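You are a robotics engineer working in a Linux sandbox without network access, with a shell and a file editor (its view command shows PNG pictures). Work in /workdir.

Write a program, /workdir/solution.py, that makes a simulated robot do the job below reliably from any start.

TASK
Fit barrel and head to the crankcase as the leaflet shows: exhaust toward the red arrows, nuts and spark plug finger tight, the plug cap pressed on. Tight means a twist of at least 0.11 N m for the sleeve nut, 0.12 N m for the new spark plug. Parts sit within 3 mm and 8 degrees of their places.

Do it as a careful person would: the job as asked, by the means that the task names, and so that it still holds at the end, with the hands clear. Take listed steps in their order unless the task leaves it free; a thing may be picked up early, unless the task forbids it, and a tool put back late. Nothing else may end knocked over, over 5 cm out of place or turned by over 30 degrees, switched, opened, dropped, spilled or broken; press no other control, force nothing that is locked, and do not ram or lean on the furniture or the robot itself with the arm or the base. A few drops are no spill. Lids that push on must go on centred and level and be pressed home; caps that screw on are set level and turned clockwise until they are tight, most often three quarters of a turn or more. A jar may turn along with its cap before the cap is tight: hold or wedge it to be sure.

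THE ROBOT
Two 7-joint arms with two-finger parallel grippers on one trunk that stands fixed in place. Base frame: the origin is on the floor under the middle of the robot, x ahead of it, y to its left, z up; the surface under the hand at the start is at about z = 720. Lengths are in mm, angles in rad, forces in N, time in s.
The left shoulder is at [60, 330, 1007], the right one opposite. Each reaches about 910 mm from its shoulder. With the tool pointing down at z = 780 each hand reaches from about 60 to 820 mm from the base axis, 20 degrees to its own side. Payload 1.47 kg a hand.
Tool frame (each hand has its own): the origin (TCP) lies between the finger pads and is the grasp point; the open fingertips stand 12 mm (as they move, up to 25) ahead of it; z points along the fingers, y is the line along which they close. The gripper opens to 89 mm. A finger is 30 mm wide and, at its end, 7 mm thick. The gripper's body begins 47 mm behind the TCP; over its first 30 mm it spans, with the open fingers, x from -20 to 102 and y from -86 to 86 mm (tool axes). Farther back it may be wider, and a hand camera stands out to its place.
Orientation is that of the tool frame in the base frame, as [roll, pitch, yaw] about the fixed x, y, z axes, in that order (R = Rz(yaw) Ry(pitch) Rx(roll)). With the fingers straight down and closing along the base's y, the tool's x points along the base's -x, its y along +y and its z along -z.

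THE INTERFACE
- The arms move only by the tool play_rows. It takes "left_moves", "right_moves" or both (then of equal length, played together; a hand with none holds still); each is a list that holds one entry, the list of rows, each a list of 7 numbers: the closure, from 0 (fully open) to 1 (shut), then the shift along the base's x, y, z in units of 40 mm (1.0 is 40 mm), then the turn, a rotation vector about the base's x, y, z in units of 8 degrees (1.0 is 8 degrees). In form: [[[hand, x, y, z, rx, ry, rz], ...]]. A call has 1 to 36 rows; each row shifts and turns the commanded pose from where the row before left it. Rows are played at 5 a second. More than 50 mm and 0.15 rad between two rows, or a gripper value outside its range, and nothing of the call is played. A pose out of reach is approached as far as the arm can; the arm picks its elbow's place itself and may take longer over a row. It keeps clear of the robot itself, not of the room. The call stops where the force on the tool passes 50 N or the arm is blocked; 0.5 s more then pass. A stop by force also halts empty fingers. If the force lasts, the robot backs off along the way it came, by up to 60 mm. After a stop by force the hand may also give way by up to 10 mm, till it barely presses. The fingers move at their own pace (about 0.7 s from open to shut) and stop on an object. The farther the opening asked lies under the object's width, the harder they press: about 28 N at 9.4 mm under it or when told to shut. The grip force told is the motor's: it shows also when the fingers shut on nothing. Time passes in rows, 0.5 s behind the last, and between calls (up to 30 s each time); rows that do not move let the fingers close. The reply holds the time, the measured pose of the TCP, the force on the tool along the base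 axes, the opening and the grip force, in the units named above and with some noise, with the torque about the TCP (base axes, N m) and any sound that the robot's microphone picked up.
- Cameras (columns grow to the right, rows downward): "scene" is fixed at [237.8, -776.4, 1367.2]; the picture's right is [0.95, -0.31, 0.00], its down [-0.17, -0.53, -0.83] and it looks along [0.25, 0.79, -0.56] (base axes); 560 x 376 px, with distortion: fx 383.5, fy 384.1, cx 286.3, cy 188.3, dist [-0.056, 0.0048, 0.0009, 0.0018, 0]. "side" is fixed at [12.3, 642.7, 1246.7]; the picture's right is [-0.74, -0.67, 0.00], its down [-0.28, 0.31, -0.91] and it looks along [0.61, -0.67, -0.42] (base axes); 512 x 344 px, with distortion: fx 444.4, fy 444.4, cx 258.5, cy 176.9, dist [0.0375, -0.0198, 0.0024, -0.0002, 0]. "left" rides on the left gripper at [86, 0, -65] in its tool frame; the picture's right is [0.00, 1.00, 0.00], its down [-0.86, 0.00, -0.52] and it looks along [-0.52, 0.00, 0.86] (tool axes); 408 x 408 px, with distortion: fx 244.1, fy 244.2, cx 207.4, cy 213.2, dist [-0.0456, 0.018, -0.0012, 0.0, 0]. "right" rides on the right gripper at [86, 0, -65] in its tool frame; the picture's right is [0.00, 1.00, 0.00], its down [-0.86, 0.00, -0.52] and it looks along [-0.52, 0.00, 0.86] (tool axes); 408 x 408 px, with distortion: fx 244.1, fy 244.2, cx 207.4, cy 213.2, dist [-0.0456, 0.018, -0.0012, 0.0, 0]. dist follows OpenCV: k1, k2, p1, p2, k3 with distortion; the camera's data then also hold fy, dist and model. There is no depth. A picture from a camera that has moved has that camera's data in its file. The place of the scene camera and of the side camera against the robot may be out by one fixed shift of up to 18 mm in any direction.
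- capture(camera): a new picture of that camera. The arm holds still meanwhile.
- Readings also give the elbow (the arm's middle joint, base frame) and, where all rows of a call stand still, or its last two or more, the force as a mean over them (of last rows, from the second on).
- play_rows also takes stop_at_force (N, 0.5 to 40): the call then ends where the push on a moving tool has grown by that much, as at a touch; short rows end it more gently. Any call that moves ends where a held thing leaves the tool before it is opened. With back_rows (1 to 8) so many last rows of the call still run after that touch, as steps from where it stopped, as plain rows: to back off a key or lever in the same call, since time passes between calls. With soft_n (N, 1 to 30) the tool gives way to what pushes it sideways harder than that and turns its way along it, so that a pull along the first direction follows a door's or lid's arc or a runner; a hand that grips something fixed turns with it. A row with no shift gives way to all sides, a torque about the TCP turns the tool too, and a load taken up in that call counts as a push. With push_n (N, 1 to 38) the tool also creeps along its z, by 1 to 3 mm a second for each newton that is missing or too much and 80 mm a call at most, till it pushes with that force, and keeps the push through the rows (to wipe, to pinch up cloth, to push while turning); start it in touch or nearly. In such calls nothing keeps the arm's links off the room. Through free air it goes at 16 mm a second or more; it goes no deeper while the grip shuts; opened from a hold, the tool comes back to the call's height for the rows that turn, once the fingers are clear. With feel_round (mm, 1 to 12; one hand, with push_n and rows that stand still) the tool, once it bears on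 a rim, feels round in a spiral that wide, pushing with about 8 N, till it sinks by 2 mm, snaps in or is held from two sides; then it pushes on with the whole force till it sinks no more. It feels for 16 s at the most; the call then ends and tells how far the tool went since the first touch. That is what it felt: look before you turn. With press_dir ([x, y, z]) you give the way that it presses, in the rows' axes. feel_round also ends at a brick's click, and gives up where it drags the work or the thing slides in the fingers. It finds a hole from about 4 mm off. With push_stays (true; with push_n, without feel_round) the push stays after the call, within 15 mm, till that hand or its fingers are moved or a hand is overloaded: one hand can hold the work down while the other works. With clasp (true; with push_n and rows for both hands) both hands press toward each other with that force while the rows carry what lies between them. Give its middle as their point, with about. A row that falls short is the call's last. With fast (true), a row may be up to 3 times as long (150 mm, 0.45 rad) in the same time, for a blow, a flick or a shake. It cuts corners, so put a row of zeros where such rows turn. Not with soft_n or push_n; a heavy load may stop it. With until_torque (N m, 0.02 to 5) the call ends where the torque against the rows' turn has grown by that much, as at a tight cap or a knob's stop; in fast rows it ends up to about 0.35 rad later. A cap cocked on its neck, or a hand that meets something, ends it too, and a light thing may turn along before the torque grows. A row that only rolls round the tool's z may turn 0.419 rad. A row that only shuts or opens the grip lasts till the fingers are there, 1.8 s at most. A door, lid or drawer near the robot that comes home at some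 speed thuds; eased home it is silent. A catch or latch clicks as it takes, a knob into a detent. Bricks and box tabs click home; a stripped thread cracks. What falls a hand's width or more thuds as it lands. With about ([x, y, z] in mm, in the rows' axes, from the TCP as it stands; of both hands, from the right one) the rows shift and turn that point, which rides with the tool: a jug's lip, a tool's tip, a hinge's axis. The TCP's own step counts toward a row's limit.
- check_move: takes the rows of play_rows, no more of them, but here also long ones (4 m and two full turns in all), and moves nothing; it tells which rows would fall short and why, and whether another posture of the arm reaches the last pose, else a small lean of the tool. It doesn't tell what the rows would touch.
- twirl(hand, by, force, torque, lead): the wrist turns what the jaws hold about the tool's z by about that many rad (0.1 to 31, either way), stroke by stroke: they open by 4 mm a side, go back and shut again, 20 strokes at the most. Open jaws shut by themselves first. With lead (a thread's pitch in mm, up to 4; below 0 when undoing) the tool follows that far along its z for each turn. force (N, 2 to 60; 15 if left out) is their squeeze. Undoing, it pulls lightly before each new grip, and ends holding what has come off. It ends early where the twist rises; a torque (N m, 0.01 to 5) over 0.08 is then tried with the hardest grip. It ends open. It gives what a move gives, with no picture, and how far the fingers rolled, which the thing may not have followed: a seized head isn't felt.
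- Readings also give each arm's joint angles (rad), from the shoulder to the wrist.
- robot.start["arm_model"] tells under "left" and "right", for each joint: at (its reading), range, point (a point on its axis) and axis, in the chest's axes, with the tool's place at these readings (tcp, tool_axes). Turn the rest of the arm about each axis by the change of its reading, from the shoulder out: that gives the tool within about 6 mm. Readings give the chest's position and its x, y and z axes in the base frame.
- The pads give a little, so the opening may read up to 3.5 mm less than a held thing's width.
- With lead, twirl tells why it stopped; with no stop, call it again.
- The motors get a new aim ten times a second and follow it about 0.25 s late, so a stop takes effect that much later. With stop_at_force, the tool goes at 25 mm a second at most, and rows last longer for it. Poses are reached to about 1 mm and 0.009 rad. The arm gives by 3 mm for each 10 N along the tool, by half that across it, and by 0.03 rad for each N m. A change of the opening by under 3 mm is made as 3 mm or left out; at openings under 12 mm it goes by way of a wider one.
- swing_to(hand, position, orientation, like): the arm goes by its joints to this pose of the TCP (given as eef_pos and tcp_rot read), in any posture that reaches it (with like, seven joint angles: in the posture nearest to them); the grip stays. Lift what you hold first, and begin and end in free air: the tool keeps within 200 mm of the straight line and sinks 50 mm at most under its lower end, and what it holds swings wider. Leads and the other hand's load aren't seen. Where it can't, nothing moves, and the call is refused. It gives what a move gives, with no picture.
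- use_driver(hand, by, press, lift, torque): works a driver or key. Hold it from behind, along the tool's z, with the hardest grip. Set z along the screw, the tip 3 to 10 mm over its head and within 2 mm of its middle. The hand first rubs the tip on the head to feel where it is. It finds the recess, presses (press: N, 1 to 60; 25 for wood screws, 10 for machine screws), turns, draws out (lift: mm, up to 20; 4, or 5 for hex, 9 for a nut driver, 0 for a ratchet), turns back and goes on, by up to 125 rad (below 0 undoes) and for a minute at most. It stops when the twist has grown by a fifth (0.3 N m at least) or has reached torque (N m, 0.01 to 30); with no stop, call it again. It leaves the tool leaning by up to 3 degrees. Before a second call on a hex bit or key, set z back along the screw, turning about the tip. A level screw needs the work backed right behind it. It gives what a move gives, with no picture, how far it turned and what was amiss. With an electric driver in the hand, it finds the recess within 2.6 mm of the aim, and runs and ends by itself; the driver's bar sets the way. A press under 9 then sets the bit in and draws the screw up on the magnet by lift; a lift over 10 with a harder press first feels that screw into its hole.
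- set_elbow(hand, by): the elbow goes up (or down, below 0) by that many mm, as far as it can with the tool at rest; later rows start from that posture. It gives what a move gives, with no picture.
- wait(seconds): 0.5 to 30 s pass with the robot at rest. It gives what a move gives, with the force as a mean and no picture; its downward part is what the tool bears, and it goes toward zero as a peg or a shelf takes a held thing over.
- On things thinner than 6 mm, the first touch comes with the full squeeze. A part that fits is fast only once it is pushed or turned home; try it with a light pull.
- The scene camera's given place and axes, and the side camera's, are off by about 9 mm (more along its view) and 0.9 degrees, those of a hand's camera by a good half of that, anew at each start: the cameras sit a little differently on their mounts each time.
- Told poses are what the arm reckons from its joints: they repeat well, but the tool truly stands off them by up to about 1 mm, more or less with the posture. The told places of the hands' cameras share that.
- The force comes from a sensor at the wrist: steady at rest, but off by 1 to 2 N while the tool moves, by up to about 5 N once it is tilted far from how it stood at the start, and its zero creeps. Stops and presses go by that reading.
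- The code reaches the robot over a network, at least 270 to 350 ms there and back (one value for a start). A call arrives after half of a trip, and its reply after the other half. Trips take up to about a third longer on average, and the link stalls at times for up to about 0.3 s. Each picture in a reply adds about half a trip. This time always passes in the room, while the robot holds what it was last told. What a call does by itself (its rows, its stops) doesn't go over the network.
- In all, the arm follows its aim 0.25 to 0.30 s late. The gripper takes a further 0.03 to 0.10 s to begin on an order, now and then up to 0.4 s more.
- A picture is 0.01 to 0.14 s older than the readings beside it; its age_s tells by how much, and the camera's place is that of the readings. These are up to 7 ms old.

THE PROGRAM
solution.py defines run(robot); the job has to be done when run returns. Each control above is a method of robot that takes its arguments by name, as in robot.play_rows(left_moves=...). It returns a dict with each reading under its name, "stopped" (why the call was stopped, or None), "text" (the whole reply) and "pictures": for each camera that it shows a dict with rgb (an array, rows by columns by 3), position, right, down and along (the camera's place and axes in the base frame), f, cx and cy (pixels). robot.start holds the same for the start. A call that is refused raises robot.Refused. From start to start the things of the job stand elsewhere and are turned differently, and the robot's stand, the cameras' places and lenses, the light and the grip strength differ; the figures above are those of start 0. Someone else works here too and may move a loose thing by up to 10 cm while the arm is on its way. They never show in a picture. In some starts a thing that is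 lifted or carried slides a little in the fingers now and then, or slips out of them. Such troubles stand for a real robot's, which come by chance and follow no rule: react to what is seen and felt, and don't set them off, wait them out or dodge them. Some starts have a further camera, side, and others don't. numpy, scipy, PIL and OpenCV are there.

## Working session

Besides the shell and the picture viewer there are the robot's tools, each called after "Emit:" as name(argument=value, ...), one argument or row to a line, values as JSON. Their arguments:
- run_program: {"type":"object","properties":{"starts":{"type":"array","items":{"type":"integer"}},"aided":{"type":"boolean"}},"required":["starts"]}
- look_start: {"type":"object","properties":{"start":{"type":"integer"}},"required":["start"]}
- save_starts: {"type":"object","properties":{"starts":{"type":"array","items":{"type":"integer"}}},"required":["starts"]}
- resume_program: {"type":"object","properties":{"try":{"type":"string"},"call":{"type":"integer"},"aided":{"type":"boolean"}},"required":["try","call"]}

Start 0 reads:
clock: 0.0
left_eef_pos: [370.1, 128.9, 1166.8]
left_tcp_rot: [-3.142, 0.0, -3.142]
left_contact_force: [0.0, 0.0, 0.0]
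left_wrist_torque: [0.0, 0.0, 0.0]
left_gripper_width: 88.8
left_grip_force: 0.0
left_joint angles: [0.911, -0.323, -0.258, 1.778, -0.082, 1.676, -2.482]
left_elbow: [42.9, 374.3, 1301.0]
right_eef_pos: [350.7, -173.9, 1141.6]
right_tcp_rot: [-3.14, 0.0, -3.142]
right_contact_force: [0.0, 0.0, 0.0]
right_wrist_torque: [0.0, 0.0, 0.0]
right_gripper_width: 88.8
right_grip_force: 0.0
right_joint angles: [1.119, -0.527, -0.426, 1.974, -0.211, 1.655, -2.414]
right_elbow: [32.9, -435.0, 1284.0]
chest position: [-0.1, -0.1, 1006.9]
chest axes: [[1.0, -0.0002, 0.0], [0.0002, 1.0, 0.0], [0.0, 0.0, 1.0]]
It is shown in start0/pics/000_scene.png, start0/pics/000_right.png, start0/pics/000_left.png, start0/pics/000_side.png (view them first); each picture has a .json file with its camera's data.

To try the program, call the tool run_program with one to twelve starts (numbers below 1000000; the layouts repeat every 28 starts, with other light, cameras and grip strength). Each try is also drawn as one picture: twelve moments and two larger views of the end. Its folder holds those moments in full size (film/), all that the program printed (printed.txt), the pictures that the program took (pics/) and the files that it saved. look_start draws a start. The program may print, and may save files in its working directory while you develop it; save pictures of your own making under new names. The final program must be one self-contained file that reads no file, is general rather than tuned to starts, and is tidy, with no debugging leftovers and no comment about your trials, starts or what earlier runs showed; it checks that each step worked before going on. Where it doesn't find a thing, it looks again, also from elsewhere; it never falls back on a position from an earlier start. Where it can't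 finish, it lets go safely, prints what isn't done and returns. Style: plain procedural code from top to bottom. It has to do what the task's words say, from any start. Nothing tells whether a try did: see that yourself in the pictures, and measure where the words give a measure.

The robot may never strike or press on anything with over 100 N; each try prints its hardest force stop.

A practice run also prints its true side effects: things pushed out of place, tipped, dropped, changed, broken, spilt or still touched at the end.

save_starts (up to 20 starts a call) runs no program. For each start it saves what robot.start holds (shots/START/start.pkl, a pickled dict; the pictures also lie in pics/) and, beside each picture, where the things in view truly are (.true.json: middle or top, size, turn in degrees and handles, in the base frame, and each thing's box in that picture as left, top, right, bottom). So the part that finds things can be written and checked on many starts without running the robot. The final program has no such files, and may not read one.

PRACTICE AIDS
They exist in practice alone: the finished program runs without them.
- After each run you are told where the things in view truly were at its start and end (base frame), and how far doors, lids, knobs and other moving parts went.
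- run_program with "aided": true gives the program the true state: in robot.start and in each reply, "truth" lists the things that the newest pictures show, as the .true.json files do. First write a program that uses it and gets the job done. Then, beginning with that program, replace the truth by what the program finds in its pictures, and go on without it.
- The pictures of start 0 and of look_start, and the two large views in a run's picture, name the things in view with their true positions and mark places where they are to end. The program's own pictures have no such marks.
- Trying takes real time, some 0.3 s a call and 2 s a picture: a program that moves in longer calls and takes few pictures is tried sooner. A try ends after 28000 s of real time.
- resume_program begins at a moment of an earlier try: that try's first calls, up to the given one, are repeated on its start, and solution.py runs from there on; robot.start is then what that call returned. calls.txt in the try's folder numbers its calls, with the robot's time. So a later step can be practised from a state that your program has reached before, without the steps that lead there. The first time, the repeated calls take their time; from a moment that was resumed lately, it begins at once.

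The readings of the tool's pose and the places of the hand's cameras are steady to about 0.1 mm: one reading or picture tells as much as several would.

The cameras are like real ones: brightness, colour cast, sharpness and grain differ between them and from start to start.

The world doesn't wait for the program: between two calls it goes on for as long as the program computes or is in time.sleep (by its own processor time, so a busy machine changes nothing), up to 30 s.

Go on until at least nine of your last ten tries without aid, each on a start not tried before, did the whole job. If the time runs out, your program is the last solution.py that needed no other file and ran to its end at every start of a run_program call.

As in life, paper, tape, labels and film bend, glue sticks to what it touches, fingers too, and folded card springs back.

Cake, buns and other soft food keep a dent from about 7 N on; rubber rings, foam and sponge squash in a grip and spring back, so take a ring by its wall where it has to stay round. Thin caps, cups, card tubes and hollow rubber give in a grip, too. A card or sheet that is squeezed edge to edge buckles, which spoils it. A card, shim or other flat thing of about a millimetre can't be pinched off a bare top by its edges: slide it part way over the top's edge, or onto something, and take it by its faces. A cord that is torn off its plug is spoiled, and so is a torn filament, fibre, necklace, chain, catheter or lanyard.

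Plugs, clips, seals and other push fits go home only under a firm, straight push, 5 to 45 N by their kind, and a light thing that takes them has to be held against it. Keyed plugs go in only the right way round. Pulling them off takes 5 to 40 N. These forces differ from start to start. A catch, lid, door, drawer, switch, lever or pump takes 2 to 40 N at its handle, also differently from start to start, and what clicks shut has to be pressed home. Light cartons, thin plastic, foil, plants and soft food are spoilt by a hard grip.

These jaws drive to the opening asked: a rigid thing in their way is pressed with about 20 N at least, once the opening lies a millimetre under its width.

```bash
cd /workdir; ls -laR . | head -100; nproc; free -g; python3 -V; pip list 2>/dev/null
```

```text
.:
total 16
drwxr-xr-x  4 agent agent 4096 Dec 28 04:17 .
drwxr-xr-x 22 root  root  4096 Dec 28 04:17 ..
drwxr-xr-x  2 agent agent 4096 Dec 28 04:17 pics
drwxr-xr-x  3 agent agent 4096 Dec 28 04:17 start0

./pics:
total 8
drwxr-xr-x 2 agent agent 4096 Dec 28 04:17 .
drwxr-xr-x 4 agent agent 4096 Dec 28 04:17 ..

./start0:
total 12
drwxr-xr-x 3 agent agent 4096 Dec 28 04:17 .
drwxr-xr-x 4 agent agent 4096 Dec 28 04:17 ..
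drwxr-xr-x 2 agent agent 4096 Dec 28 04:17 pics

./start0/pics:
total 1120
drwxr-xr-x 2 agent agent   4096 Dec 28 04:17 .
drwxr-xr-x 3 agent agent   4096 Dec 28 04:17 ..
-rw-r--r-- 1 agent agent    269 Jan  1  1970 000_left.json
-rw-r--r-- 1 agent agent 252123 Jan  1  1970 000_left.png
-rw-r--r-- 1 agent agent    266 Jan  1  1970 000_right.json
-rw-r--r-- 1 agent agent 239033 Jan  1  1970 000_right.png
-rw-r--r-- 1 agent agent    272 Jan  1  1970 000_scene.json
-rw-r--r-- 1 agent agent 312190 Jan  1  1970 000_scene.png
-rw-r--r-- 1 agent agent    274 Jan  1  1970 000_side.json
-rw-r--r-- 1 agent agent 307341 Jan  1  1970 000_side.png
2
               total        used        free      shared  buff/cache   available
Mem:               3           0           3           0           0           3
Swap:              0           0           0
Python 3.13.15
```

View /workdir/start0/pics/000_scene.png

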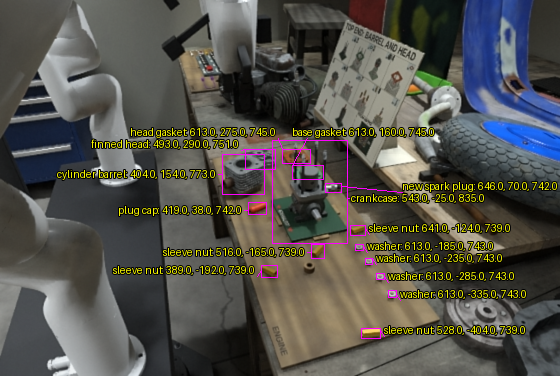

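View /workdir/start0/pics/000_right.png

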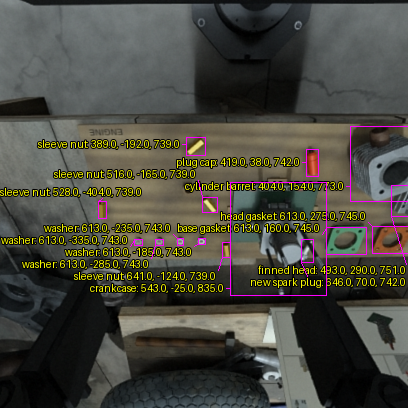

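View /workdir/start0/pics/000_left.png

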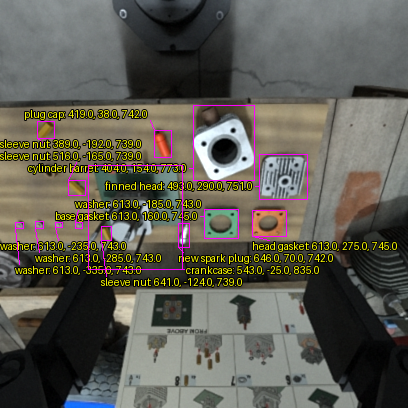

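View /workdir/start0/pics/000_side.png

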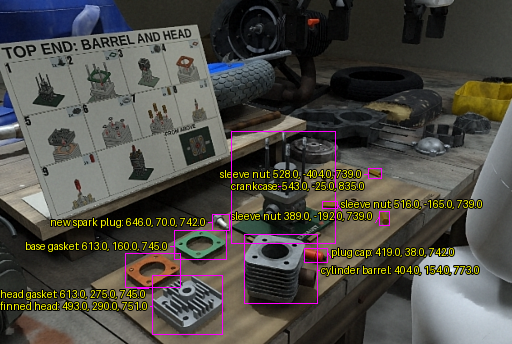

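Emit:
save_starts(
  starts=[0,1,2,3,4,5,6,7,8,9,10,11,12,13],
)

```text
shots/0: start.pkl, pics/000_scene.true.json, pics/000_right.true.json, pics/000_left.true.json, pics/000_side.true.json
shots/1: start.pkl, pics/000_scene.true.json, pics/000_right.true.json, pics/000_left.true.json, pics/000_side.true.json
shots/2: start.pkl, pics/000_scene.true.json, pics/000_right.true.json, pics/000_left.true.json, pics/000_side.true.json
shots/3: start.pkl, pics/000_scene.true.json, pics/000_right.true.json, pics/000_left.true.json, pics/000_side.true.json
shots/4: start.pkl, pics/000_scene.true.json, pics/000_right.true.json, pics/000_left.true.json, pics/000_side.true.json
shots/5: start.pkl, pics/000_scene.true.json, pics/000_right.true.json, pics/000_left.true.json, pics/000_side.true.json
shots/6: start.pkl, pics/000_scene.true.json, pics/000_right.true.json, pics/000_left.true.json, pics/000_side.true.json
shots/7: start.pkl, pics/000_scene.true.json, pics/000_right.true.json, pics/000_left.true.json, pics/000_side.true.json
shots/8: start.pkl, pics/000_scene.true.json, pics/000_right.true.json, pics/000_left.true.json, pics/000_side.true.json
shots/9: start.pkl, pics/000_scene.true.json, pics/000_right.true.json, pics/000_left.true.json, pics/000_side.true.json
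shots/10: start.pkl, pics/000_scene.true.json, pics/000_right.true.json, pics/000_left.true.json, pics/000_side.true.json
shots/11: start.pkl, pics/000_scene.true.json, pics/000_right.true.json, pics/000_left.true.json, pics/000_side.true.json
shots/12: start.pkl, pics/000_scene.true.json, pics/000_right.true.json, pics/000_left.true.json, pics/000_side.true.json
shots/13: start.pkl, pics/000_scene.true.json, pics/000_right.true.json, pics/000_left.true.json, pics/000_side.true.json
```

```bash
cd /workdir; cat start0/pics/*.json; python3 -c "
import numpy, scipy, cv2, PIL
print(numpy.__version__, scipy.__version__, cv2.__version__, PIL.__version__)
try:
    import matplotlib; print(matplotlib.__version__)
except Exception as e: print(e)
"; which gcc g++ cc; ls -R shots | head -50
```

```text
{"position": [283.5, 129.5, 1231.2], "right": [0.0004, 1.0, -0.0012], "down": [0.8557, 0.0003, 0.5173], "along": [0.5173, -0.0012, -0.8557], "f": 244.1, "cx": 207.4, "cy": 213.2, "fy": 244.2, "dist": [-0.0456, 0.018, -0.0012, 0.0, 0], "model": "radial", "age_s": 0.024}{"position": [263.6, -174.9, 1206.2], "right": [0.0007, 1.0, -0.002], "down": [0.856, 0.0005, 0.5169], "along": [0.5169, -0.0021, -0.856], "f": 244.1, "cx": 207.4, "cy": 213.2, "fy": 244.2, "dist": [-0.0456, 0.018, -0.0012, 0.0, 0], "model": "radial", "age_s": 0.03}{"position": [237.8, -776.4, 1367.2], "right": [0.9521, -0.3059, 0.0], "down": [-0.1704, -0.5305, -0.8304], "along": [0.254, 0.7906, -0.5572], "f": 383.5, "cx": 286.3, "cy": 188.3, "fy": 384.1, "dist": [-0.056, 0.0048, 0.0009, 0.0018, 0], "model": "radial", "age_s": 0.04}{"position": [12.3, 642.7, 1246.7], "right": [-0.7413, -0.6712, 0.0], "down": [-0.2816, 0.311, -0.9077], "along": [0.6093, -0.6729, -0.4196], "f": 444.4, "cx": 258.5, "cy": 176.9, "fy": 444.4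, "dist": [0.0375, -0.0198, 0.0024, -0.0002, 0], "model": "radial", "age_s": 0.046}2.3.5 1.16.1 4.12.0 12.3.0
No module named 'matplotlib'
shots:
0
1
10
11
12
13
2
3
4
5
6
7
8
9

shots/0:
pics
start.pkl

shots/0/pics:
000_left.json
000_left.png
000_left.true.json
000_right.json
000_right.png
000_right.true.json
000_scene.json
000_scene.png
000_scene.true.json
000_side.json
000_side.png
000_side.true.json

shots/1:
pics
start.pkl

shots/1/pics:
000_left.json
000_left.png
000_left.true.json
000_right.json
000_right.png
000_right.true.json
000_scene.json
000_scene.png
000_scene.true.json
000_side.json
000_side.pngwhich: no gcc in (/usr/local/sbin:/usr/local/bin:/usr/sbin:/usr/bin:/sbin:/bin)
which: no g++ in (/usr/local/sbin:/usr/local/bin:/usr/sbin:/usr/bin:/sbin:/bin)
which: no cc in (/usr/local/sbin:/usr/local/bin:/usr/sbin:/usr/bin:/sbin:/bin)
```

Emit:
save_starts(
  starts=[14,15,16,17,18,19,20,21,22,23,24,25,26,27],
)

```text
shots/14: start.pkl, pics/000_scene.true.json, pics/000_right.true.json, pics/000_left.true.json, pics/000_side.true.json
shots/15: start.pkl, pics/000_scene.true.json, pics/000_right.true.json, pics/000_left.true.json, pics/000_side.true.json
shots/16: start.pkl, pics/000_scene.true.json, pics/000_right.true.json, pics/000_left.true.json, pics/000_side.true.json
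shots/17: start.pkl, pics/000_scene.true.json, pics/000_right.true.json, pics/000_left.true.json, pics/000_side.true.json
shots/18: start.pkl, pics/000_scene.true.json, pics/000_right.true.json, pics/000_left.true.json, pics/000_side.true.json
shots/19: start.pkl, pics/000_scene.true.json, pics/000_right.true.json, pics/000_left.true.json, pics/000_side.true.json
shots/20: start.pkl, pics/000_scene.true.json, pics/000_right.true.json, pics/000_left.true.json, pics/000_side.true.json
shots/21: start.pkl, pics/000_scene.true.json, pics/000_right.true.json, pics/000_left.true.json, pics/000_side.true.json
shots/22: start.pkl, pics/000_scene.true.json, pics/000_right.true.json, pics/000_left.true.json, pics/000_side.true.json
shots/23: start.pkl, pics/000_scene.true.json, pics/000_right.true.json, pics/000_left.true.json, pics/000_side.true.json
shots/24: start.pkl, pics/000_scene.true.json, pics/000_right.true.json, pics/000_left.true.json, pics/000_side.true.json
shots/25: start.pkl, pics/000_scene.true.json, pics/000_right.true.json, pics/000_left.true.json, pics/000_side.true.json
shots/26: start.pkl, pics/000_scene.true.json, pics/000_right.true.json, pics/000_left.true.json, pics/000_side.true.json
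shots/27: start.pkl, pics/000_scene.true.json, pics/000_right.true.json, pics/000_left.true.json, pics/000_side.true.json
```

```bash
cd /workdir; cat shots/0/pics/000_scene.true.json; echo; cat shots/0/pics/000_left.true.json; echo; python3 -c "
import pickle, numpy as np
d=pickle.load(open('shots/0/start.pkl','rb'))
for k,v in d.items():
    if k=='pictures':
        for c,p in v.items(): print(c,{a:(b.shape if a=='rgb' else b) for a,b in p.items()})
    else: print(k,repr(v))
"
```

```text
{"time_s": 0.0, "things": [{"name": "base gasket", "centre": [613.0, 160.0, 745.0], "size": [80.0, 80.0, 2.0], "yaw": -90.0, "tilt": 0, "foot_top_z": [744.0, 745.0], "box": [292, 165, 323, 179]}, {"name": "cylinder barrel", "centre": [404.0, 154.0, 773.0], "size": [90.0, 115.0, 83.0], "yaw": -66.0, "tilt": 0, "foot_top_z": [732.0, 815.0], "box": [222, 154, 264, 194]}, {"name": "head gasket", "centre": [613.0, 275.0, 745.0], "size": [76.0, 76.0, 2.0], "yaw": -90.0, "tilt": 0, "foot_top_z": [744.0, 745.0], "box": [282, 149, 310, 163]}, {"name": "finned head", "centre": [493.0, 290.0, 751.0], "size": [90.0, 90.0, 38.0], "yaw": -90.0, "tilt": 0, "foot_top_z": [732.0, 770.0], "box": [245, 149, 275, 169]}, {"name": "washer", "centre": [613.0, -185.0, 743.0], "size": [17.0, 17.0, 2.0], "yaw": -90.0, "tilt": 0, "foot_top_z": [742.0, 744.0], "box": [355, 244, 363, 250]}, {"name": "washer", "centre": [613.0, -235.0, 743.0], "size": [17.0, 17.0, 2.0], "yaw": -90.0, "tilt": 0, "foot_top_z": [742.0, 744.0], "box": [365, 258, 372, 264]}, {"name": "washer", "centre": [613.0, -285.0, 743.0], "size": [17.0, 17.0, 2.0], "yaw": -90.0, "tilt": 0, "foot_top_z": [742.0, 744.0], "box": [376, 273, 384, 279]}, {"name": "washer", "centre": [613.0, -335.0, 743.0], "size": [17.0, 17.0, 2.0], "yaw": -90.0, "tilt":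 0, "foot_top_z": [742.0, 744.0], "box": [388, 290, 396, 297]}, {"name": "sleeve nut", "centre": [389.0, -192.0, 739.0], "size": [14.0, 16.0, 34.0], "yaw": -153.0, "tilt": 90, "foot_top_z": [732.0, 746.0], "box": [261, 265, 277, 277]}, {"name": "sleeve nut", "centre": [516.0, -165.0, 739.0], "size": [14.0, 16.0, 34.0], "yaw": -55.0, "tilt": 90, "foot_top_z": [732.0, 746.0], "box": [311, 244, 324, 258]}, {"name": "sleeve nut", "centre": [528.0, -404.0, 739.0], "size": [14.0, 16.0, 34.0], "yaw": 65.0, "tilt": 90, "foot_top_z": [732.0, 746.0], "box": [361, 328, 380, 338]}, {"name": "sleeve nut", "centre": [641.0, -124.0, 739.0], "size": [14.0, 16.0, 34.0], "yaw": -85.0, "tilt": 90, "foot_top_z": [732.0, 746.0], "box": [350, 225, 365, 235]}, {"name": "new spark plug", "centre": [646.0, 70.0, 742.0], "size": [21.0, 24.0, 67.0], "yaw": 164.0, "tilt": 90, "foot_top_z": [732.0, 753.0], "box": [325, 183, 341, 192]}, {"name": "plug cap", "centre": [419.0, 38.0, 742.0], "size": [20.0, 20.0, 52.0], "yaw": -164.0, "tilt": 90, "foot_top_z": [732.0, 752.0], "box": [248, 202, 266, 214]}, {"name": "crankcase", "centre": [543.0, -25.0, 835.0], "size": [180.0, 150.0, 206.0], "yaw": -90.0, "tilt": 0, "foot_top_z": [732.0, 938.0], "box": [272, 140, 347, 243]}]}
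{"time_s": 0.0, "things": [{"name": "base gasket", "centre": [613.0, 160.0, 745.0], "size": [80.0, 80.0, 2.0], "yaw": -90.0, "tilt": 0, "foot_top_z": [744.0, 745.0], "box": [204, 209, 238, 238]}, {"name": "cylinder barrel", "centre": [404.0, 154.0, 773.0], "size": [90.0, 115.0, 83.0], "yaw": -66.0, "tilt": 0, "foot_top_z": [732.0, 815.0], "box": [193, 105, 254, 180]}, {"name": "head gasket", "centre": [613.0, 275.0, 745.0], "size": [76.0, 76.0, 2.0], "yaw": -90.0, "tilt": 0, "foot_top_z": [744.0, 745.0], "box": [252, 210, 286, 236]}, {"name": "finned head", "centre": [493.0, 290.0, 751.0], "size": [90.0, 90.0, 38.0], "yaw": -90.0, "tilt": 0, "foot_top_z": [732.0, 770.0], "box": [259, 154, 307, 199]}, {"name": "washer", "centre": [613.0, -185.0, 743.0], "size": [17.0, 17.0, 2.0], "yaw": -90.0, "tilt": 0, "foot_top_z": [742.0, 744.0], "box": [75, 222, 82, 228]}, {"name": "washer", "centre": [613.0, -235.0, 743.0], "size": [17.0, 17.0, 2.0], "yaw": -90.0, "tilt": 0, "foot_top_z": [742.0, 744.0], "box": [55, 222, 62, 227]}, {"name": "washer", "centre": [613.0, -285.0, 743.0], "size": [17.0, 17.0, 2.0], "yaw": -90.0, "tilt": 0, "foot_top_z": [742.0, 744.0], "box": [35, 221, 43, 228]}, {"name": "washer", "centre": [613.0, -335.0, 743.0], "size": [17.0, 17.0, 2.0], "yaw": -90.0, "tilt": 0, "foot_top_z": [742.0, 744.0], "box": [15, 222, 23, 228]}, {"name": "sleeve nut", "centre": [389.0, -192.0, 739.0], "size": [14.0, 16.0, 34.0], "yaw": -153.0, "tilt": 90, "foot_top_z": [732.0, 746.0], "box": [37, 121, 54, 138]}, {"name": "sleeve nut", "centre": [516.0, -165.0, 739.0], "size": [14.0, 16.0, 34.0], "yaw": -55.0, "tilt": 90, "foot_top_z": [732.0, 746.0], "box": [68, 180, 85, 195]}, {"name": "sleeve nut", "centre": [528.0, -404.0, 739.0], "size": [14.0, 16.0, 34.0], "yaw": 65.0, "tilt":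 90, "foot_top_z": [732.0, 746.0]}, {"name": "sleeve nut", "centre": [641.0, -124.0, 739.0], "size": [14.0, 16.0, 34.0], "yaw": -85.0, "tilt": 90, "foot_top_z": [732.0, 746.0], "box": [101, 226, 111, 240]}, {"name": "new spark plug", "centre": [646.0, 70.0, 742.0], "size": [21.0, 24.0, 67.0], "yaw": 164.0, "tilt": 90, "foot_top_z": [732.0, 753.0], "box": [178, 223, 189, 247]}, {"name": "plug cap", "centre": [419.0, 38.0, 742.0], "size": [20.0, 20.0, 52.0], "yaw": -164.0, "tilt": 90, "foot_top_z": [732.0, 752.0], "box": [154, 130, 171, 157]}, {"name": "crankcase", "centre": [543.0, -25.0, 835.0], "size": [180.0, 150.0, 206.0], "yaw": -90.0, "tilt": 0, "foot_top_z": [732.0, 938.0], "box": [88, 165, 182, 269]}]}
stopped None
text 'clock: 0.0\nleft_eef_pos: [370.1, 128.9, 1166.8]\nleft_tcp_rot: [-3.142, 0.0, -3.142]\nleft_contact_force: [0.0, 0.0, 0.0]\nleft_wrist_torque: [0.0, 0.0, 0.0]\nleft_gripper_width: 88.8\nleft_grip_force: 0.0\nleft_joint angles: [0.911, -0.323, -0.258, 1.778, -0.082, 1.676, -2.482]\nleft_elbow: [42.9, 374.3, 1301.0]\nright_eef_pos: [350.7, -173.9, 1141.6]\nright_tcp_rot: [-3.14, 0.0, -3.142]\nright_contact_force: [0.0, 0.0, 0.0]\nright_wrist_torque: [0.0, 0.0, 0.0]\nright_gripper_width: 88.8\nright_grip_force: 0.0\nright_joint angles: [1.119, -0.527, -0.426, 1.974, -0.211, 1.655, -2.414]\nright_elbow: [32.9, -435.0, 1284.0]\nchest position: [-0.1, -0.1, 1006.9]\nchest axes: [[1.0, -0.0002, 0.0], [0.0002, 1.0, 0.0], [0.0, 0.0, 1.0]]'
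clock 0.0
left_eef_pos [370.1, 128.9, 1166.8]
left_tcp_rot [-3.142, 0.0, -3.142]
left_contact_force [0.0, 0.0, 0.0]
left_wrist_torque [0.0, 0.0, 0.0]
left_gripper_width 88.8
left_grip_force 0.0
left_joint angles [0.911, -0.323, -0.258, 1.778, -0.082, 1.676, -2.482]
left_elbow [42.9, 374.3, 1301.0]
right_eef_pos [350.7, -173.9, 1141.6]
right_tcp_rot [-3.14, 0.0, -3.142]
right_contact_force [0.0, 0.0, 0.0]
right_wrist_torque [0.0, 0.0, 0.0]
right_gripper_width 88.8
right_grip_force 0.0
right_joint angles [1.119, -0.527, -0.426, 1.974, -0.211, 1.655, -2.414]
right_elbow [32.9, -435.0, 1284.0]
chest position [-0.1, -0.1, 1006.9]
chest axes [[1.0, -0.0002, 0.0], [0.0002, 1.0, 0.0], [0.0, 0.0, 1.0]]
scene {'position': array([ 237.8, -776.4, 1367.2]), 'right': array([ 0.9521, -0.3059,  0.    ]), 'down': array([-0.1704, -0.5305, -0.8304]), 'along': array([ 0.254 ,  0.7906, -0.5572]), 'f': 383.5, 'cx': 286.3, 'cy': 188.3, 'fy': 384.1, 'dist': array([-0.056 ,  0.0048,  0.0009,  0.0018,  0.    ]), 'model': 'radial', 'age_s': 0.04, 'rgb': (376, 560, 3)}
right {'position': array([ 263.6, -174.9, 1206.2]), 'right': array([ 7.e-04,  1.e+00, -2.e-03]), 'down': array([8.560e-01, 5.000e-04, 5.169e-01]), 'along': array([ 0.5169, -0.0021, -0.856 ]), 'f': 244.1, 'cx': 207.4, 'cy': 213.2, 'fy': 244.2, 'dist': array([-0.0456,  0.018 , -0.0012,  0.    ,  0.    ]), 'model': 'radial', 'age_s': 0.03, 'rgb': (408, 408, 3)}
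left {'position': array([ 283.5,  129.5, 1231.2]), 'right': array([ 4.0e-04,  1.0e+00, -1.2e-03]), 'down': array([8.557e-01, 3.000e-04, 5.173e-01]), 'along': array([ 0.5173, -0.0012, -0.8557]), 'f': 244.1, 'cx': 207.4, 'cy': 213.2, 'fy': 244.2, 'dist': array([-0.0456,  0.018 , -0.0012,  0.    ,  0.    ]), 'model': 'radial', 'age_s': 0.024, 'rgb': (408, 408, 3)}
side {'position': array([  12.3,  642.7, 1246.7]), 'right': array([-0.7413, -0.6712,  0.    ]), 'down': array([-0.2816,  0.311 , -0.9077]), 'along': array([ 0.6093, -0.6729, -0.4196]), 'f': 444.4, 'cx': 258.5, 'cy': 176.9, 'fy': 444.4, 'dist': array([ 0.0375, -0.0198,  0.0024, -0.0002,  0.    ]), 'model': 'radial', 'age_s': 0.046, 'rgb': (344, 512, 3)}
arm_model {'left': {'at': [0.91193, -0.32376, -0.25779, 1.77936, -0.08168, 1.67552, -2.48256], 'range': [[-3.05433, 3.05433], [-2.02458, 2.05949], [-3.05433, 3.05433], [-0.05236, 3.15905], [-3.05433, 3.05433], [-1.65806, 3.10669], [-3.05433, 3.05433]], 'point': [[60.0, 330.0, 0.0], [60.0, 330.0, 0.0], [2.9, 403.7, 277.8], [43.0, 373.8, 293.9], [309.9, 175.4, 406.6], [309.9, 175.4, 406.6], [370.0, 128.9, 309.6]], 'axis': [[0.0, 0.0, -1.0], [0.7906, 0.6123, 0.0], [0.1948, -0.2515, -0.9481], [0.6165, 0.7831, -0.0811], [-0.7867, 0.6085, -0.1046], [0.6118, 0.791, 0.0], [-0.0001, 0.0001, 1.0]], 'slides': [False, False, False, False, False, False, False], 'tcp': [370.0, 128.9, 159.8], 'tool_axes': [[-1.0, -0.0007, -0.0001], [-0.0007, 1.0, -0.0001], [0.0001, -0.0001, -1.0]]}, 'right': {'at': [1.11911, -0.52761, -0.42569, 1.97344, -0.21084, 1.65492, -2.41431], 'range': [[-3.05433, 3.05433], [-2.02458, 2.05949], [-3.05433, 3.05433], [-0.05236, 3.15905], [-3.05433, 3.05433], [-1.65806, 3.10669], [-3.05433, 3.05433]], 'point': [[60.0, -330.0, 0.0], [60.0, -330.0, 0.0], [-4.4, -462.7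, 253.2], [33.2, -435.0, 277.2], [294.0, -224.2, 381.3], [294.0, -224.2, 381.3], [350.7, -173.7, 284.2]], 'axis': [[0.0, 0.0, 1.0], [-0.8997, 0.4364, 0.0], [-0.2197, -0.453, 0.864], [-0.6637, 0.7185, 0.2079], [0.7439, 0.6631, 0.0832], [-0.6653, 0.7466, -0.0006], [-0.0002, -0.001, -1.0]], 'slides': [False, False, False, False, False, False, False], 'tcp': [350.7, -173.9, 134.4], 'tool_axes': [[-1.0, -0.0006, 0.0002], [-0.0006, 1.0, -0.001], [-0.0002, -0.001, -1.0]]}}
```

```bash
cd /workdir; python3 -c "
import json,glob,pickle
for s in range(28):
    d=pickle.load(open(f'shots/{s}/start.pkl','rb'))
    th={}
    seen=[]
    for f in sorted(glob.glob(f'shots/{s}/pics/*.true.json')):
        for t in json.load(open(f))['things']:
            k=(t['name'],tuple(t['centre']))
            if k not in th: th[k]=t
    print('==',s,list(d['pictures']),d['left_eef_pos'],d['right_eef_pos'], d['chest position'], [d['pictures'][c]['rgb'].shape for c in d['pictures']], d['pictures']['left']['f'])
    for k,t in th.items(): print('   ',t['name'],t['centre'],t['size'],t['yaw'],t['tilt'],t['foot_top_z'])
" > truth.txt; head -130 truth.txt; grep == truth.txt
```

```text
== 0 ['scene', 'right', 'left', 'side'] [370.1, 128.9, 1166.8] [350.7, -173.9, 1141.6] [-0.1, -0.1, 1006.9] [(376, 560, 3), (408, 408, 3), (408, 408, 3), (344, 512, 3)] 244.1
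    base gasket [613.0, 160.0, 745.0] [80.0, 80.0, 2.0] -90.0 0 [744.0, 745.0]
    cylinder barrel [404.0, 154.0, 773.0] [90.0, 115.0, 83.0] -66.0 0 [732.0, 815.0]
    head gasket [613.0, 275.0, 745.0] [76.0, 76.0, 2.0] -90.0 0 [744.0, 745.0]
    finned head [493.0, 290.0, 751.0] [90.0, 90.0, 38.0] -90.0 0 [732.0, 770.0]
    washer [613.0, -185.0, 743.0] [17.0, 17.0, 2.0] -90.0 0 [742.0, 744.0]
    washer [613.0, -235.0, 743.0] [17.0, 17.0, 2.0] -90.0 0 [742.0, 744.0]
    washer [613.0, -285.0, 743.0] [17.0, 17.0, 2.0] -90.0 0 [742.0, 744.0]
    washer [613.0, -335.0, 743.0] [17.0, 17.0, 2.0] -90.0 0 [742.0, 744.0]
    sleeve nut [389.0, -192.0, 739.0] [14.0, 16.0, 34.0] -153.0 90 [732.0, 746.0]
    sleeve nut [516.0, -165.0, 739.0] [14.0, 16.0, 34.0] -55.0 90 [732.0, 746.0]
    sleeve nut [528.0, -404.0, 739.0] [14.0, 16.0, 34.0] 65.0 90 [732.0, 746.0]
    sleeve nut [641.0, -124.0, 739.0] [14.0, 16.0, 34.0] -85.0 90 [732.0, 746.0]
    new spark plug [646.0, 70.0, 742.0] [21.0, 24.0, 67.0] 164.0 90 [732.0, 753.0]
    plug cap [419.0, 38.0, 742.0] [20.0, 20.0, 52.0] -164.0 90 [732.0, 752.0]
    crankcase [543.0, -25.0, 835.0] [180.0, 150.0, 206.0] -90.0 0 [732.0, 938.0]
== 1 ['scene', 'right', 'left', 'side'] [377.1, 483.7, 1140.2] [384.4, 75.6, 1061.5] [-0.1, -0.0, 1006.9] [(376, 560, 3), (408, 408, 3), (408, 408, 3), (344, 512, 3)] 244.1
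    base gasket [463.0, 510.0, 745.0] [80.0, 80.0, 2.0] -90.0 0 [744.0, 745.0]
    cylinder barrel [311.0, 635.0, 773.0] [90.0, 115.0, 83.0] 177.0 0 [732.0, 815.0]
    head gasket [463.0, 625.0, 745.0] [76.0, 76.0, 2.0] -90.0 0 [744.0, 745.0]
    finned head [243.0, 342.0, 751.0] [90.0, 90.0, 38.0] 12.0 0 [732.0, 770.0]
    washer [463.0, 165.0, 743.0] [17.0, 17.0, 2.0] -90.0 0 [742.0, 744.0]
    washer [463.0, 115.0, 743.0] [17.0, 17.0, 2.0] -90.0 0 [742.0, 744.0]
    washer [463.0, 65.0, 743.0] [17.0, 17.0, 2.0] -90.0 0 [742.0, 744.0]
    washer [463.0, 15.0, 743.0] [17.0, 17.0, 2.0] -90.0 0 [742.0, 744.0]
    sleeve nut [246.0, 9.0, 739.0] [14.0, 16.0, 34.0] 25.0 90 [732.0, 746.0]
    sleeve nut [546.0, 304.0, 737.0] [14.0, 16.0, 34.0] 2.0 180 [720.0, 754.0]
    sleeve nut [386.0, -9.0, 739.0] [14.0, 16.0, 34.0] 12.0 90 [732.0, 746.0]
    sleeve nut [433.0, 169.0, 739.0] [14.0, 16.0, 34.0] -2.0 90 [732.0, 746.0]
    new spark plug [536.0, 71.0, 735.0] [21.0, 24.0, 67.0] -8.0 74 [714.0, 756.0]
    plug cap [297.0, 6.0, 742.0] [20.0, 20.0, 52.0] 74.0 90 [732.0, 752.0]
    leaflet [642.0, 515.0, 995.0] [420.0, 136.0, 290.0] -90.0 0 [850.0, 1140.0]
    hammer [686.0, 123.0, 861.0] [237.0, 77.0, 22.0] -93.0 0 [850.0, 872.0]
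== 2 ['scene', 'right', 'left', 'side'] [351.7, 172.6, 1146.7] [359.2, -154.4, 1118.8] [0.0, -0.2, 1006.8] [(376, 560, 3), (408, 408, 3), (408, 408, 3), (344, 512, 3)] 244.1
    base gasket [563.0, 210.0, 745.0] [80.0, 80.0, 2.0] -90.0 0 [744.0, 745.0]
    cylinder barrel [426.0, 205.0, 773.0] [90.0, 115.0, 83.0] -90.0 0 [732.0, 815.0]
    head gasket [563.0, 325.0, 745.0] [76.0, 76.0, 2.0] -90.0 0 [744.0, 745.0]
    finned head [396.0, 325.0, 751.0] [90.0, 90.0, 38.0] -153.0 0 [732.0, 770.0]
    washer [563.0, -135.0, 743.0] [17.0, 17.0, 2.0] -90.0 0 [742.0, 744.0]
    washer [563.0, -185.0, 743.0] [17.0, 17.0, 2.0] -90.0 0 [742.0, 744.0]
    washer [563.0, -235.0, 743.0] [17.0, 17.0, 2.0] -90.0 0 [742.0, 744.0]
    washer [563.0, -285.0, 743.0] [17.0, 17.0, 2.0] -90.0 0 [742.0, 744.0]
    sleeve nut [466.0, -130.0, 739.0] [14.0, 16.0, 34.0] 145.0 90 [732.0, 746.0]
    sleeve nut [608.0, -11.0, 739.0] [14.0, 16.0, 34.0] 50.0 90 [732.0, 746.0]
    sleeve nut [421.0, -279.0, 739.0] [14.0, 16.0, 34.0] -104.0 90 [732.0, 746.0]
    sleeve nut [460.0, -329.0, 739.0] [14.0, 16.0, 34.0] 137.0 90 [732.0, 746.0]
    new spark plug [390.0, -73.0, 742.0] [21.0, 24.0, 67.0] 103.0 90 [732.0, 753.0]
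    plug cap [353.0, -204.0, 742.0] [20.0, 20.0, 52.0] -116.0 90 [732.0, 752.0]
    crankcase [493.0, 25.0, 835.0] [180.0, 150.0, 206.0] -90.0 0 [732.0, 938.0]
    leaflet [742.0, 215.0, 995.0] [420.0, 136.0, 290.0] -90.0 0 [850.0, 1140.0]
== 3 ['scene', 'right', 'left', 'side'] [433.0, 162.2, 1060.3] [411.1, -212.2, 1098.5] [0.0, 0.1, 1007.0] [(376, 560, 3), (408, 408, 3), (408, 408, 3), (344, 512, 3)] 244.1
    base gasket [763.0, 160.0, 745.0] [80.0, 80.0, 2.0] -90.0 0 [744.0, 745.0]
    cylinder barrel [626.0, 155.0, 773.0] [90.0, 115.0, 83.0] -90.0 0 [732.0, 815.0]
    head gasket [763.0, 275.0, 745.0] [76.0, 76.0, 2.0] -90.0 0 [744.0, 745.0]
    finned head [659.0, 329.0, 751.0] [90.0, 90.0, 38.0] 90.0 0 [732.0, 770.0]
    washer [763.0, -185.0, 743.0] [17.0, 17.0, 2.0] -90.0 0 [742.0, 744.0]
    washer [763.0, -235.0, 743.0] [17.0, 17.0, 2.0] -90.0 0 [742.0, 744.0]
    washer [763.0, -285.0, 743.0] [17.0, 17.0, 2.0] -90.0 0 [742.0, 744.0]
    washer [763.0, -335.0, 743.0] [17.0, 17.0, 2.0] -90.0 0 [742.0, 744.0]
    sleeve nut [857.0, -29.0, 727.0] [14.0, 16.0, 34.0] 7.0 90 [720.0, 734.0]
    sleeve nut [747.0, -404.0, 739.0] [14.0, 16.0, 34.0] -53.0 90 [732.0, 746.0]
    sleeve nut [654.0, -340.0, 739.0] [14.0, 16.0, 34.0] -132.0 90 [732.0, 746.0]
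    sleeve nut [562.0, -235.0, 739.0] [14.0, 16.0, 34.0] -6.0 90 [732.0, 746.0]
    new spark plug [556.0, 8.0, 742.0] [21.0, 24.0, 67.0] -123.0 90 [732.0, 753.0]
    plug cap [634.0, -156.0, 742.0] [20.0, 20.0, 52.0] -61.0 90 [732.0, 752.0]
    crankcase [693.0, -25.0, 835.0] [180.0, 150.0, 206.0] -90.0 0 [732.0, 938.0]
    engine board [663.0, -25.0, 734.0] [780.0, 330.0, 28.0] -90.0 0 [720.0, 748.0]
== 4 ['scene', 'right', 'left', 'side'] [363.6, 146.2, 1095.5] [459.8, -656.1, 1106.5] [-0.1, 0.1, 1007.1] [(376, 560, 3), (408, 408, 3), (408, 408, 3), (344, 512, 3)] 244.1
    base gasket [763.0, 210.0, 745.0] [80.0, 80.0, 2.0] -90.0 0 [744.0, 745.0]
    cylinder barrel [553.0, 158.0, 773.0] [90.0, 115.0, 83.0] 4.0 0 [732.0, 815.0]
    head gasket [763.0, 325.0, 745.0] [76.0, 76.0, 2.0] -90.0 0 [744.0, 745.0]
    finned head [601.0, 364.0, 751.0] [90.0, 90.0, 38.0] -16.0 0 [732.0, 770.0]
    washer [763.0, -185.0, 743.0] [17.0, 17.0, 2.0] -90.0 0 [742.0, 744.0]
    washer [763.0, -235.0, 743.0] [17.0, 17.0, 2.0] -90.0 0 [742.0, 744.0]
    washer [763.0, -285.0, 743.0] [17.0, 17.0, 2.0] -90.0 0 [742.0, 744.0]
    sleeve nut [575.0, -314.0, 739.0] [14.0, 16.0, 34.0] -31.0 90 [732.0, 746.0]
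    sleeve nut [571.0, -140.0, 739.0] [14.0, 16.0, 34.0] 20.0 90 [732.0, 746.0]
    sleeve nut [838.0, -187.0, 734.0] [14.0, 16.0, 34.0] 0.0 117 [720.0, 749.0]
    sleeve nut [667.0, -129.0, 739.0] [14.0, 16.0, 34.0] 146.0 90 [732.0, 746.0]
    new spark plug [558.0, 35.0, 742.0] [21.0, 24.0, 67.0] -153.0 90 [732.0, 753.0]
    plug cap [690.0, -250.0, 742.0] [20.0, 20.0, 52.0] 59.0 90 [732.0, 752.0]
    clutch cover [656.0, -667.0, 740.0] [99.0, 110.0, 41.0] -90.0 0 [720.0, 761.0]
== 5 ['scene', 'right', 'left', 'side'] [398.5, 235.4, 1091.2] [381.5, -87.0, 1155.3] [-0.0, -0.1, 1006.9] [(376, 560, 3), (408, 408, 3), (408, 408, 3), (344, 512, 3)] 244.1
    base gasket [613.0, 260.0, 745.0] [80.0, 80.0, 2.0] -90.0 0 [744.0, 745.0]
    cylinder barrel [410.0, 251.0, 773.0] [90.0, 115.0, 83.0] -70.0 0 [732.0, 815.0]
    head gasket [613.0, 375.0, 745.0] [76.0, 76.0, 2.0] -90.0 0 [744.0, 745.0]
    finned head [413.0, 422.0, 751.0] [90.0, 90.0, 38.0] 149.0 0 [732.0, 770.0]
    washer [613.0, -85.0, 743.0] [17.0, 17.0, 2.0] -90.0 0 [742.0, 744.0]
    washer [613.0, -135.0, 743.0] [17.0, 17.0, 2.0] -90.0 0 [742.0, 744.0]
    washer [613.0, -185.0, 743.0] [17.0, 17.0, 2.0] -90.0 0 [742.0, 744.0]
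    washer [613.0, -235.0, 743.0] [17.0, 17.0, 2.0] -90.0 0 [742.0, 744.0]
    sleeve nut [465.0, -147.0, 739.0] [14.0, 16.0, 34.0] 110.0 90 [732.0, 746.0]
    sleeve nut [671.0, 50.0, 739.0] [14.0, 16.0, 34.0] 16.0 90 [732.0, 746.0]
    sleeve nut [664.0, -153.0, 739.0] [14.0, 16.0, 34.0] -171.0 90 [732.0, 746.0]
    sleeve nut [429.0, 62.0, 739.0] [14.0, 16.0, 34.0] -5.0 90 [732.0, 746.0]
    new spark plug [575.0, -65.0, 742.0] [21.0, 24.0, 67.0] -34.0 90 [732.0, 753.0]
    plug cap [558.0, -285.0, 742.0] [20.0, 20.0, 52.0] -131.0 90 [732.0, 752.0]
    crankcase [543.0, 75.0, 835.0] [180.0, 150.0, 206.0] -90.0 0 [732.0, 938.0]
    leaflet [786.0, 272.0, 995.0] [420.0, 136.0, 290.0] -92.0 0 [850.0, 1140.0]
== 6 ['scene', 'right', 'left', 'side'] [376.5, 106.8, 1105.4] [360.6, -153.0, 1096.5] [0.2, 0.1, 1006.9] [(376, 560, 3), (408, 408, 3), (408, 408, 3), (344, 512, 3)] 244.1
    base gasket [563.0, 210.0, 745.0] [80.0, 80.0, 2.0] -90.0 0 [744.0, 745.0]
    cylinder barrel [372.0, 201.0, 773.0] [90.0, 115.0, 83.0] 113.0 0 [732.0, 815.0]
    head gasket [563.0, 325.0, 745.0] [76.0, 76.0, 2.0] -90.0 0 [744.0, 745.0]
    finned head [381.0, 382.0, 751.0] [90.0, 90.0, 38.0] 73.0 0 [732.0, 770.0]
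    washer [563.0, -135.0, 743.0] [17.0, 17.0, 2.0] -90.0 0 [742.0, 744.0]
    washer [563.0, -185.0, 743.0] [17.0, 17.0, 2.0] -90.0 0 [742.0, 744.0]
    washer [563.0, -235.0, 743.0] [17.0, 17.0, 2.0] -90.0 0 [742.0, 744.0]
    washer [563.0, -285.0, 743.0] [17.0, 17.0, 2.0] -90.0 0 [742.0, 744.0]
    sleeve nut [432.0, -294.0, 739.0] [14.0, 16.0, 34.0] 164.0 90 [732.0, 746.0]
    sleeve nut [338.0, -203.0, 739.0] [14.0, 16.0, 34.0] -154.0 90 [732.0, 746.0]
    sleeve nut [348.0, -45.0, 739.0] [14.0, 16.0, 34.0] 91.0 90 [732.0, 746.0]
    sleeve nut [368.0, -97.0, 739.0] [14.0, 16.0, 34.0] 103.0 90 [732.0, 746.0]
    new spark plug [453.0, -328.0, 742.0] [21.0, 24.0, 67.0] 49.0 90 [732.0, 753.0]
    plug cap [550.0, -363.0, 742.0] [20.0, 20.0, 52.0] -91.0 90 [732.0, 752.0]
    crankcase [493.0, 25.0, 835.0] [180.0, 150.0, 206.0] -90.0 0 [732.0, 938.0]
    leaflet [726.0, 217.0, 995.0] [420.0, 136.0, 290.0] -91.0 0 [850.0, 1140.0]
== 7 ['scene', 'right', 'left', 'side'] [355.0, 164.5, 1147.9] [416.5, -202.3, 1087.3] [0.1, 0.0, 1007.1] [(376, 560, 3), (408, 408, 3), (408, 408, 3), (344, 512, 3)] 244.1
    base gasket [763.0, 210.0, 745.0] [80.0, 80.0, 2.0] -90.0 0 [744.0, 745.0]
    cylinder barrel [626.0, 205.0, 773.0] [90.0, 115.0, 83.0] -90.0 0 [732.0, 815.0]
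    head gasket [763.0, 325.0, 745.0] [76.0, 76.0, 2.0] -90.0 0 [744.0, 745.0]
    finned head [614.0, 386.0, 751.0] [90.0, 90.0, 38.0] -59.0 0 [732.0, 770.0]
    washer [763.0, -135.0, 743.0] [17.0, 17.0, 2.0] -90.0 0 [742.0, 744.0]
    washer [763.0, -185.0, 743.0] [17.0, 17.0, 2.0] -90.0 0 [742.0, 744.0]
    washer [763.0, -235.0, 743.0] [17.0, 17.0, 2.0] -90.0 0 [742.0, 744.0]
    washer [763.0, -285.0, 743.0] [17.0, 17.0, 2.0] -90.0 0 [742.0, 744.0]
    sleeve nut [671.0, -212.0, 739.0] [14.0, 16.0, 34.0] 33.0 90 [732.0, 746.0]
    sleeve nut [564.0, 96.0, 739.0] [14.0, 16.0, 34.0] -58.0 90 [732.0, 746.0]
    sleeve nut [538.0, -76.0, 739.0] [14.0, 16.0, 34.0] -156.0 90 [732.0, 746.0]
    sleeve nut [584.0, -290.0, 739.0] [14.0, 16.0, 34.0] 12.0 90 [732.0, 746.0]
    new spark plug [730.0, -330.0, 742.0] [21.0, 24.0, 67.0] 154.0 90 [732.0, 753.0]
== 0 ['scene', 'right', 'left', 'side'] [370.1, 128.9, 1166.8] [350.7, -173.9, 1141.6] [-0.1, -0.1, 1006.9] [(376, 560, 3), (408, 408, 3), (408, 408, 3), (344, 512, 3)] 244.1
== 1 ['scene', 'right', 'left', 'side'] [377.1, 483.7, 1140.2] [384.4, 75.6, 1061.5] [-0.1, -0.0, 1006.9] [(376, 560, 3), (408, 408, 3), (408, 408, 3), (344, 512, 3)] 244.1
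== 2 ['scene', 'right', 'left', 'side'] [351.7, 172.6, 1146.7] [359.2, -154.4, 1118.8] [0.0, -0.2, 1006.8] [(376, 560, 3), (408, 408, 3), (408, 408, 3), (344, 512, 3)] 244.1
== 3 ['scene', 'right', 'left', 'side'] [433.0, 162.2, 1060.3] [411.1, -212.2, 1098.5] [0.0, 0.1, 1007.0] [(376, 560, 3), (408, 408, 3), (408, 408, 3), (344, 512, 3)] 244.1
== 4 ['scene', 'right', 'left', 'side'] [363.6, 146.2, 1095.5] [459.8, -656.1, 1106.5] [-0.1, 0.1, 1007.1] [(376, 560, 3), (408, 408, 3), (408, 408, 3), (344, 512, 3)] 244.1
== 5 ['scene', 'right', 'left', 'side'] [398.5, 235.4, 1091.2] [381.5, -87.0, 1155.3] [-0.0, -0.1, 1006.9] [(376, 560, 3), (408, 408, 3), (408, 408, 3), (344, 512, 3)] 244.1
== 6 ['scene', 'right', 'left', 'side'] [376.5, 106.8, 1105.4] [360.6, -153.0, 1096.5] [0.2, 0.1, 1006.9] [(376, 560, 3), (408, 408, 3), (408, 408, 3), (344, 512, 3)] 244.1
== 7 ['scene', 'right', 'left', 'side'] [355.0, 164.5, 1147.9] [416.5, -202.3, 1087.3] [0.1, 0.0, 1007.1] [(376, 560, 3), (408, 408, 3), (408, 408, 3), (344, 512, 3)] 244.1
== 8 ['scene', 'right', 'left', 'side'] [445.7, 124.1, 1057.5] [395.2, -239.8, 1099.8] [-0.1, 0.0, 1007.1] [(376, 560, 3), (408, 408, 3), (408, 408, 3), (344, 512, 3)] 244.1
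== 9 ['scene', 'right', 'left', 'side'] [377.6, 104.5, 1077.2] [391.4, -247.0, 1099.0] [-0.0, 0.0, 1006.9] [(376, 560, 3), (408, 408, 3), (408, 408, 3), (344, 512, 3)] 244.1
== 10 ['scene', 'right', 'left', 'side'] [360.3, 153.3, 1117.3] [337.4, -198.9, 1135.3] [-0.0, 0.1, 1007.1] [(376, 560, 3), (408, 408, 3), (408, 408, 3), (344, 512, 3)] 244.1
== 11 ['scene', 'right', 'left', 'side'] [380.0, 94.4, 1062.8] [336.4, -619.5, 1112.2] [0.1, -0.0, 1007.1] [(376, 560, 3), (408, 408, 3), (408, 408, 3), (344, 512, 3)] 244.1
== 12 ['scene', 'right', 'left', 'side'] [422.5, 188.4, 1060.2] [364.7, -142.4, 1122.2] [0.1, 0.1, 1006.9] [(376, 560, 3), (408, 408, 3), (408, 408, 3), (344, 512, 3)] 244.1
== 13 ['scene', 'right', 'left', 'side'] [384.6, 72.1, 1080.7] [358.3, -293.7, 1150.0] [0.0, -0.0, 1007.1] [(376, 560, 3), (408, 408, 3), (408, 408, 3), (344, 512, 3)] 244.1
== 14 ['scene', 'right', 'left', 'side'] [413.3, 208.9, 1094.5] [364.3, -143.4, 1093.4] [-0.2, -0.1, 1007.0] [(376, 560, 3), (408, 408, 3), (408, 408, 3), (344, 512, 3)] 244.1
== 15 ['scene', 'right', 'left', 'side'] [340.2, 194.6, 1145.9] [455.4, -661.5, 1037.2] [0.1, 0.1, 1007.1] [(376, 560, 3), (408, 408, 3), (408, 408, 3), (344, 512, 3)] 244.1
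== 16 ['scene', 'right', 'left', 'side'] [347.8, 180.6, 1102.0] [360.7, -151.8, 1125.9] [0.1, -0.1, 1006.7] [(376, 560, 3), (408, 408, 3), (408, 408, 3), (344, 512, 3)] 244.1
== 17 ['scene', 'right', 'left', 'side'] [372.5, 121.0, 1079.2] [325.9, -630.1, 1122.2] [0.1, 0.0, 1007.0] [(376, 560, 3), (408, 408, 3), (408, 408, 3), (344, 512, 3)] 244.1
== 18 ['scene', 'right', 'left', 'side'] [363.7, 145.2, 1083.2] [431.2, -167.9, 1075.9] [0.1, -0.1, 1007.1] [(376, 560, 3), (408, 408, 3), (408, 408, 3), (344, 512, 3)] 244.1
== 19 ['scene', 'right', 'left', 'side'] [353.2, 169.3, 1153.5] [370.3, -128.3, 1099.8] [0.1, -0.1, 1006.9] [(376, 560, 3), (408, 408, 3), (408, 408, 3), (344, 512, 3)] 244.1
== 20 ['scene', 'right', 'left', 'side'] [379.3, 98.4, 1093.3] [367.1, -281.9, 1111.6] [0.0, 0.1, 1007.1] [(376, 560, 3), (408, 408, 3), (408, 408, 3), (344, 512, 3)] 244.1
== 21 ['scene', 'right', 'left', 'side'] [391.2, 247.6, 1060.9] [431.8, -166.5, 1058.1] [0.0, 0.0, 1006.9] [(376, 560, 3), (408, 408, 3), (408, 408, 3), (344, 512, 3)] 244.1
== 22 ['scene', 'right', 'left', 'side'] [373.8, 115.3, 1159.2] [340.5, -192.6, 1128.8] [-0.0, 0.1, 1006.9] [(376, 560, 3), (408, 408, 3), (408, 408, 3), (344, 512, 3)] 244.1
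== 23 ['scene', 'right', 'left', 'side'] [359.4, 155.4, 1142.0] [353.9, -168.7, 1146.3] [-0.2, -0.1, 1007.0] [(376, 560, 3), (408, 408, 3), (408, 408, 3), (344, 512, 3)] 244.1
== 24 ['scene', 'right', 'left', 'side'] [427.1, 178.0, 1077.4] [357.1, -159.7, 1134.9] [0.1, 0.0, 1007.1] [(376, 560, 3), (408, 408, 3), (408, 408, 3), (344, 512, 3)] 244.1
== 25 ['scene', 'right', 'left', 'side'] [342.4, 190.2, 1121.0] [365.9, -141.4, 1083.3] [-0.1, 0.0, 1007.0] [(376, 560, 3), (408, 408, 3), (408, 408, 3), (344, 512, 3)] 244.1
== 26 ['scene', 'right', 'left', 'side'] [345.4, 183.6, 1144.1] [361.0, -152.4, 1112.8] [0.0, -0.1, 1007.1] [(376, 560, 3), (408, 408, 3), (408, 408, 3), (344, 512, 3)] 244.1
== 27 ['scene', 'right', 'left', 'side'] [387.2, 58.4, 1091.2] [344.4, -308.6, 1140.5] [0.0, -0.1, 1007.0] [(376, 560, 3), (408, 408, 3), (408, 408, 3), (344, 512, 3)] 244.1
```

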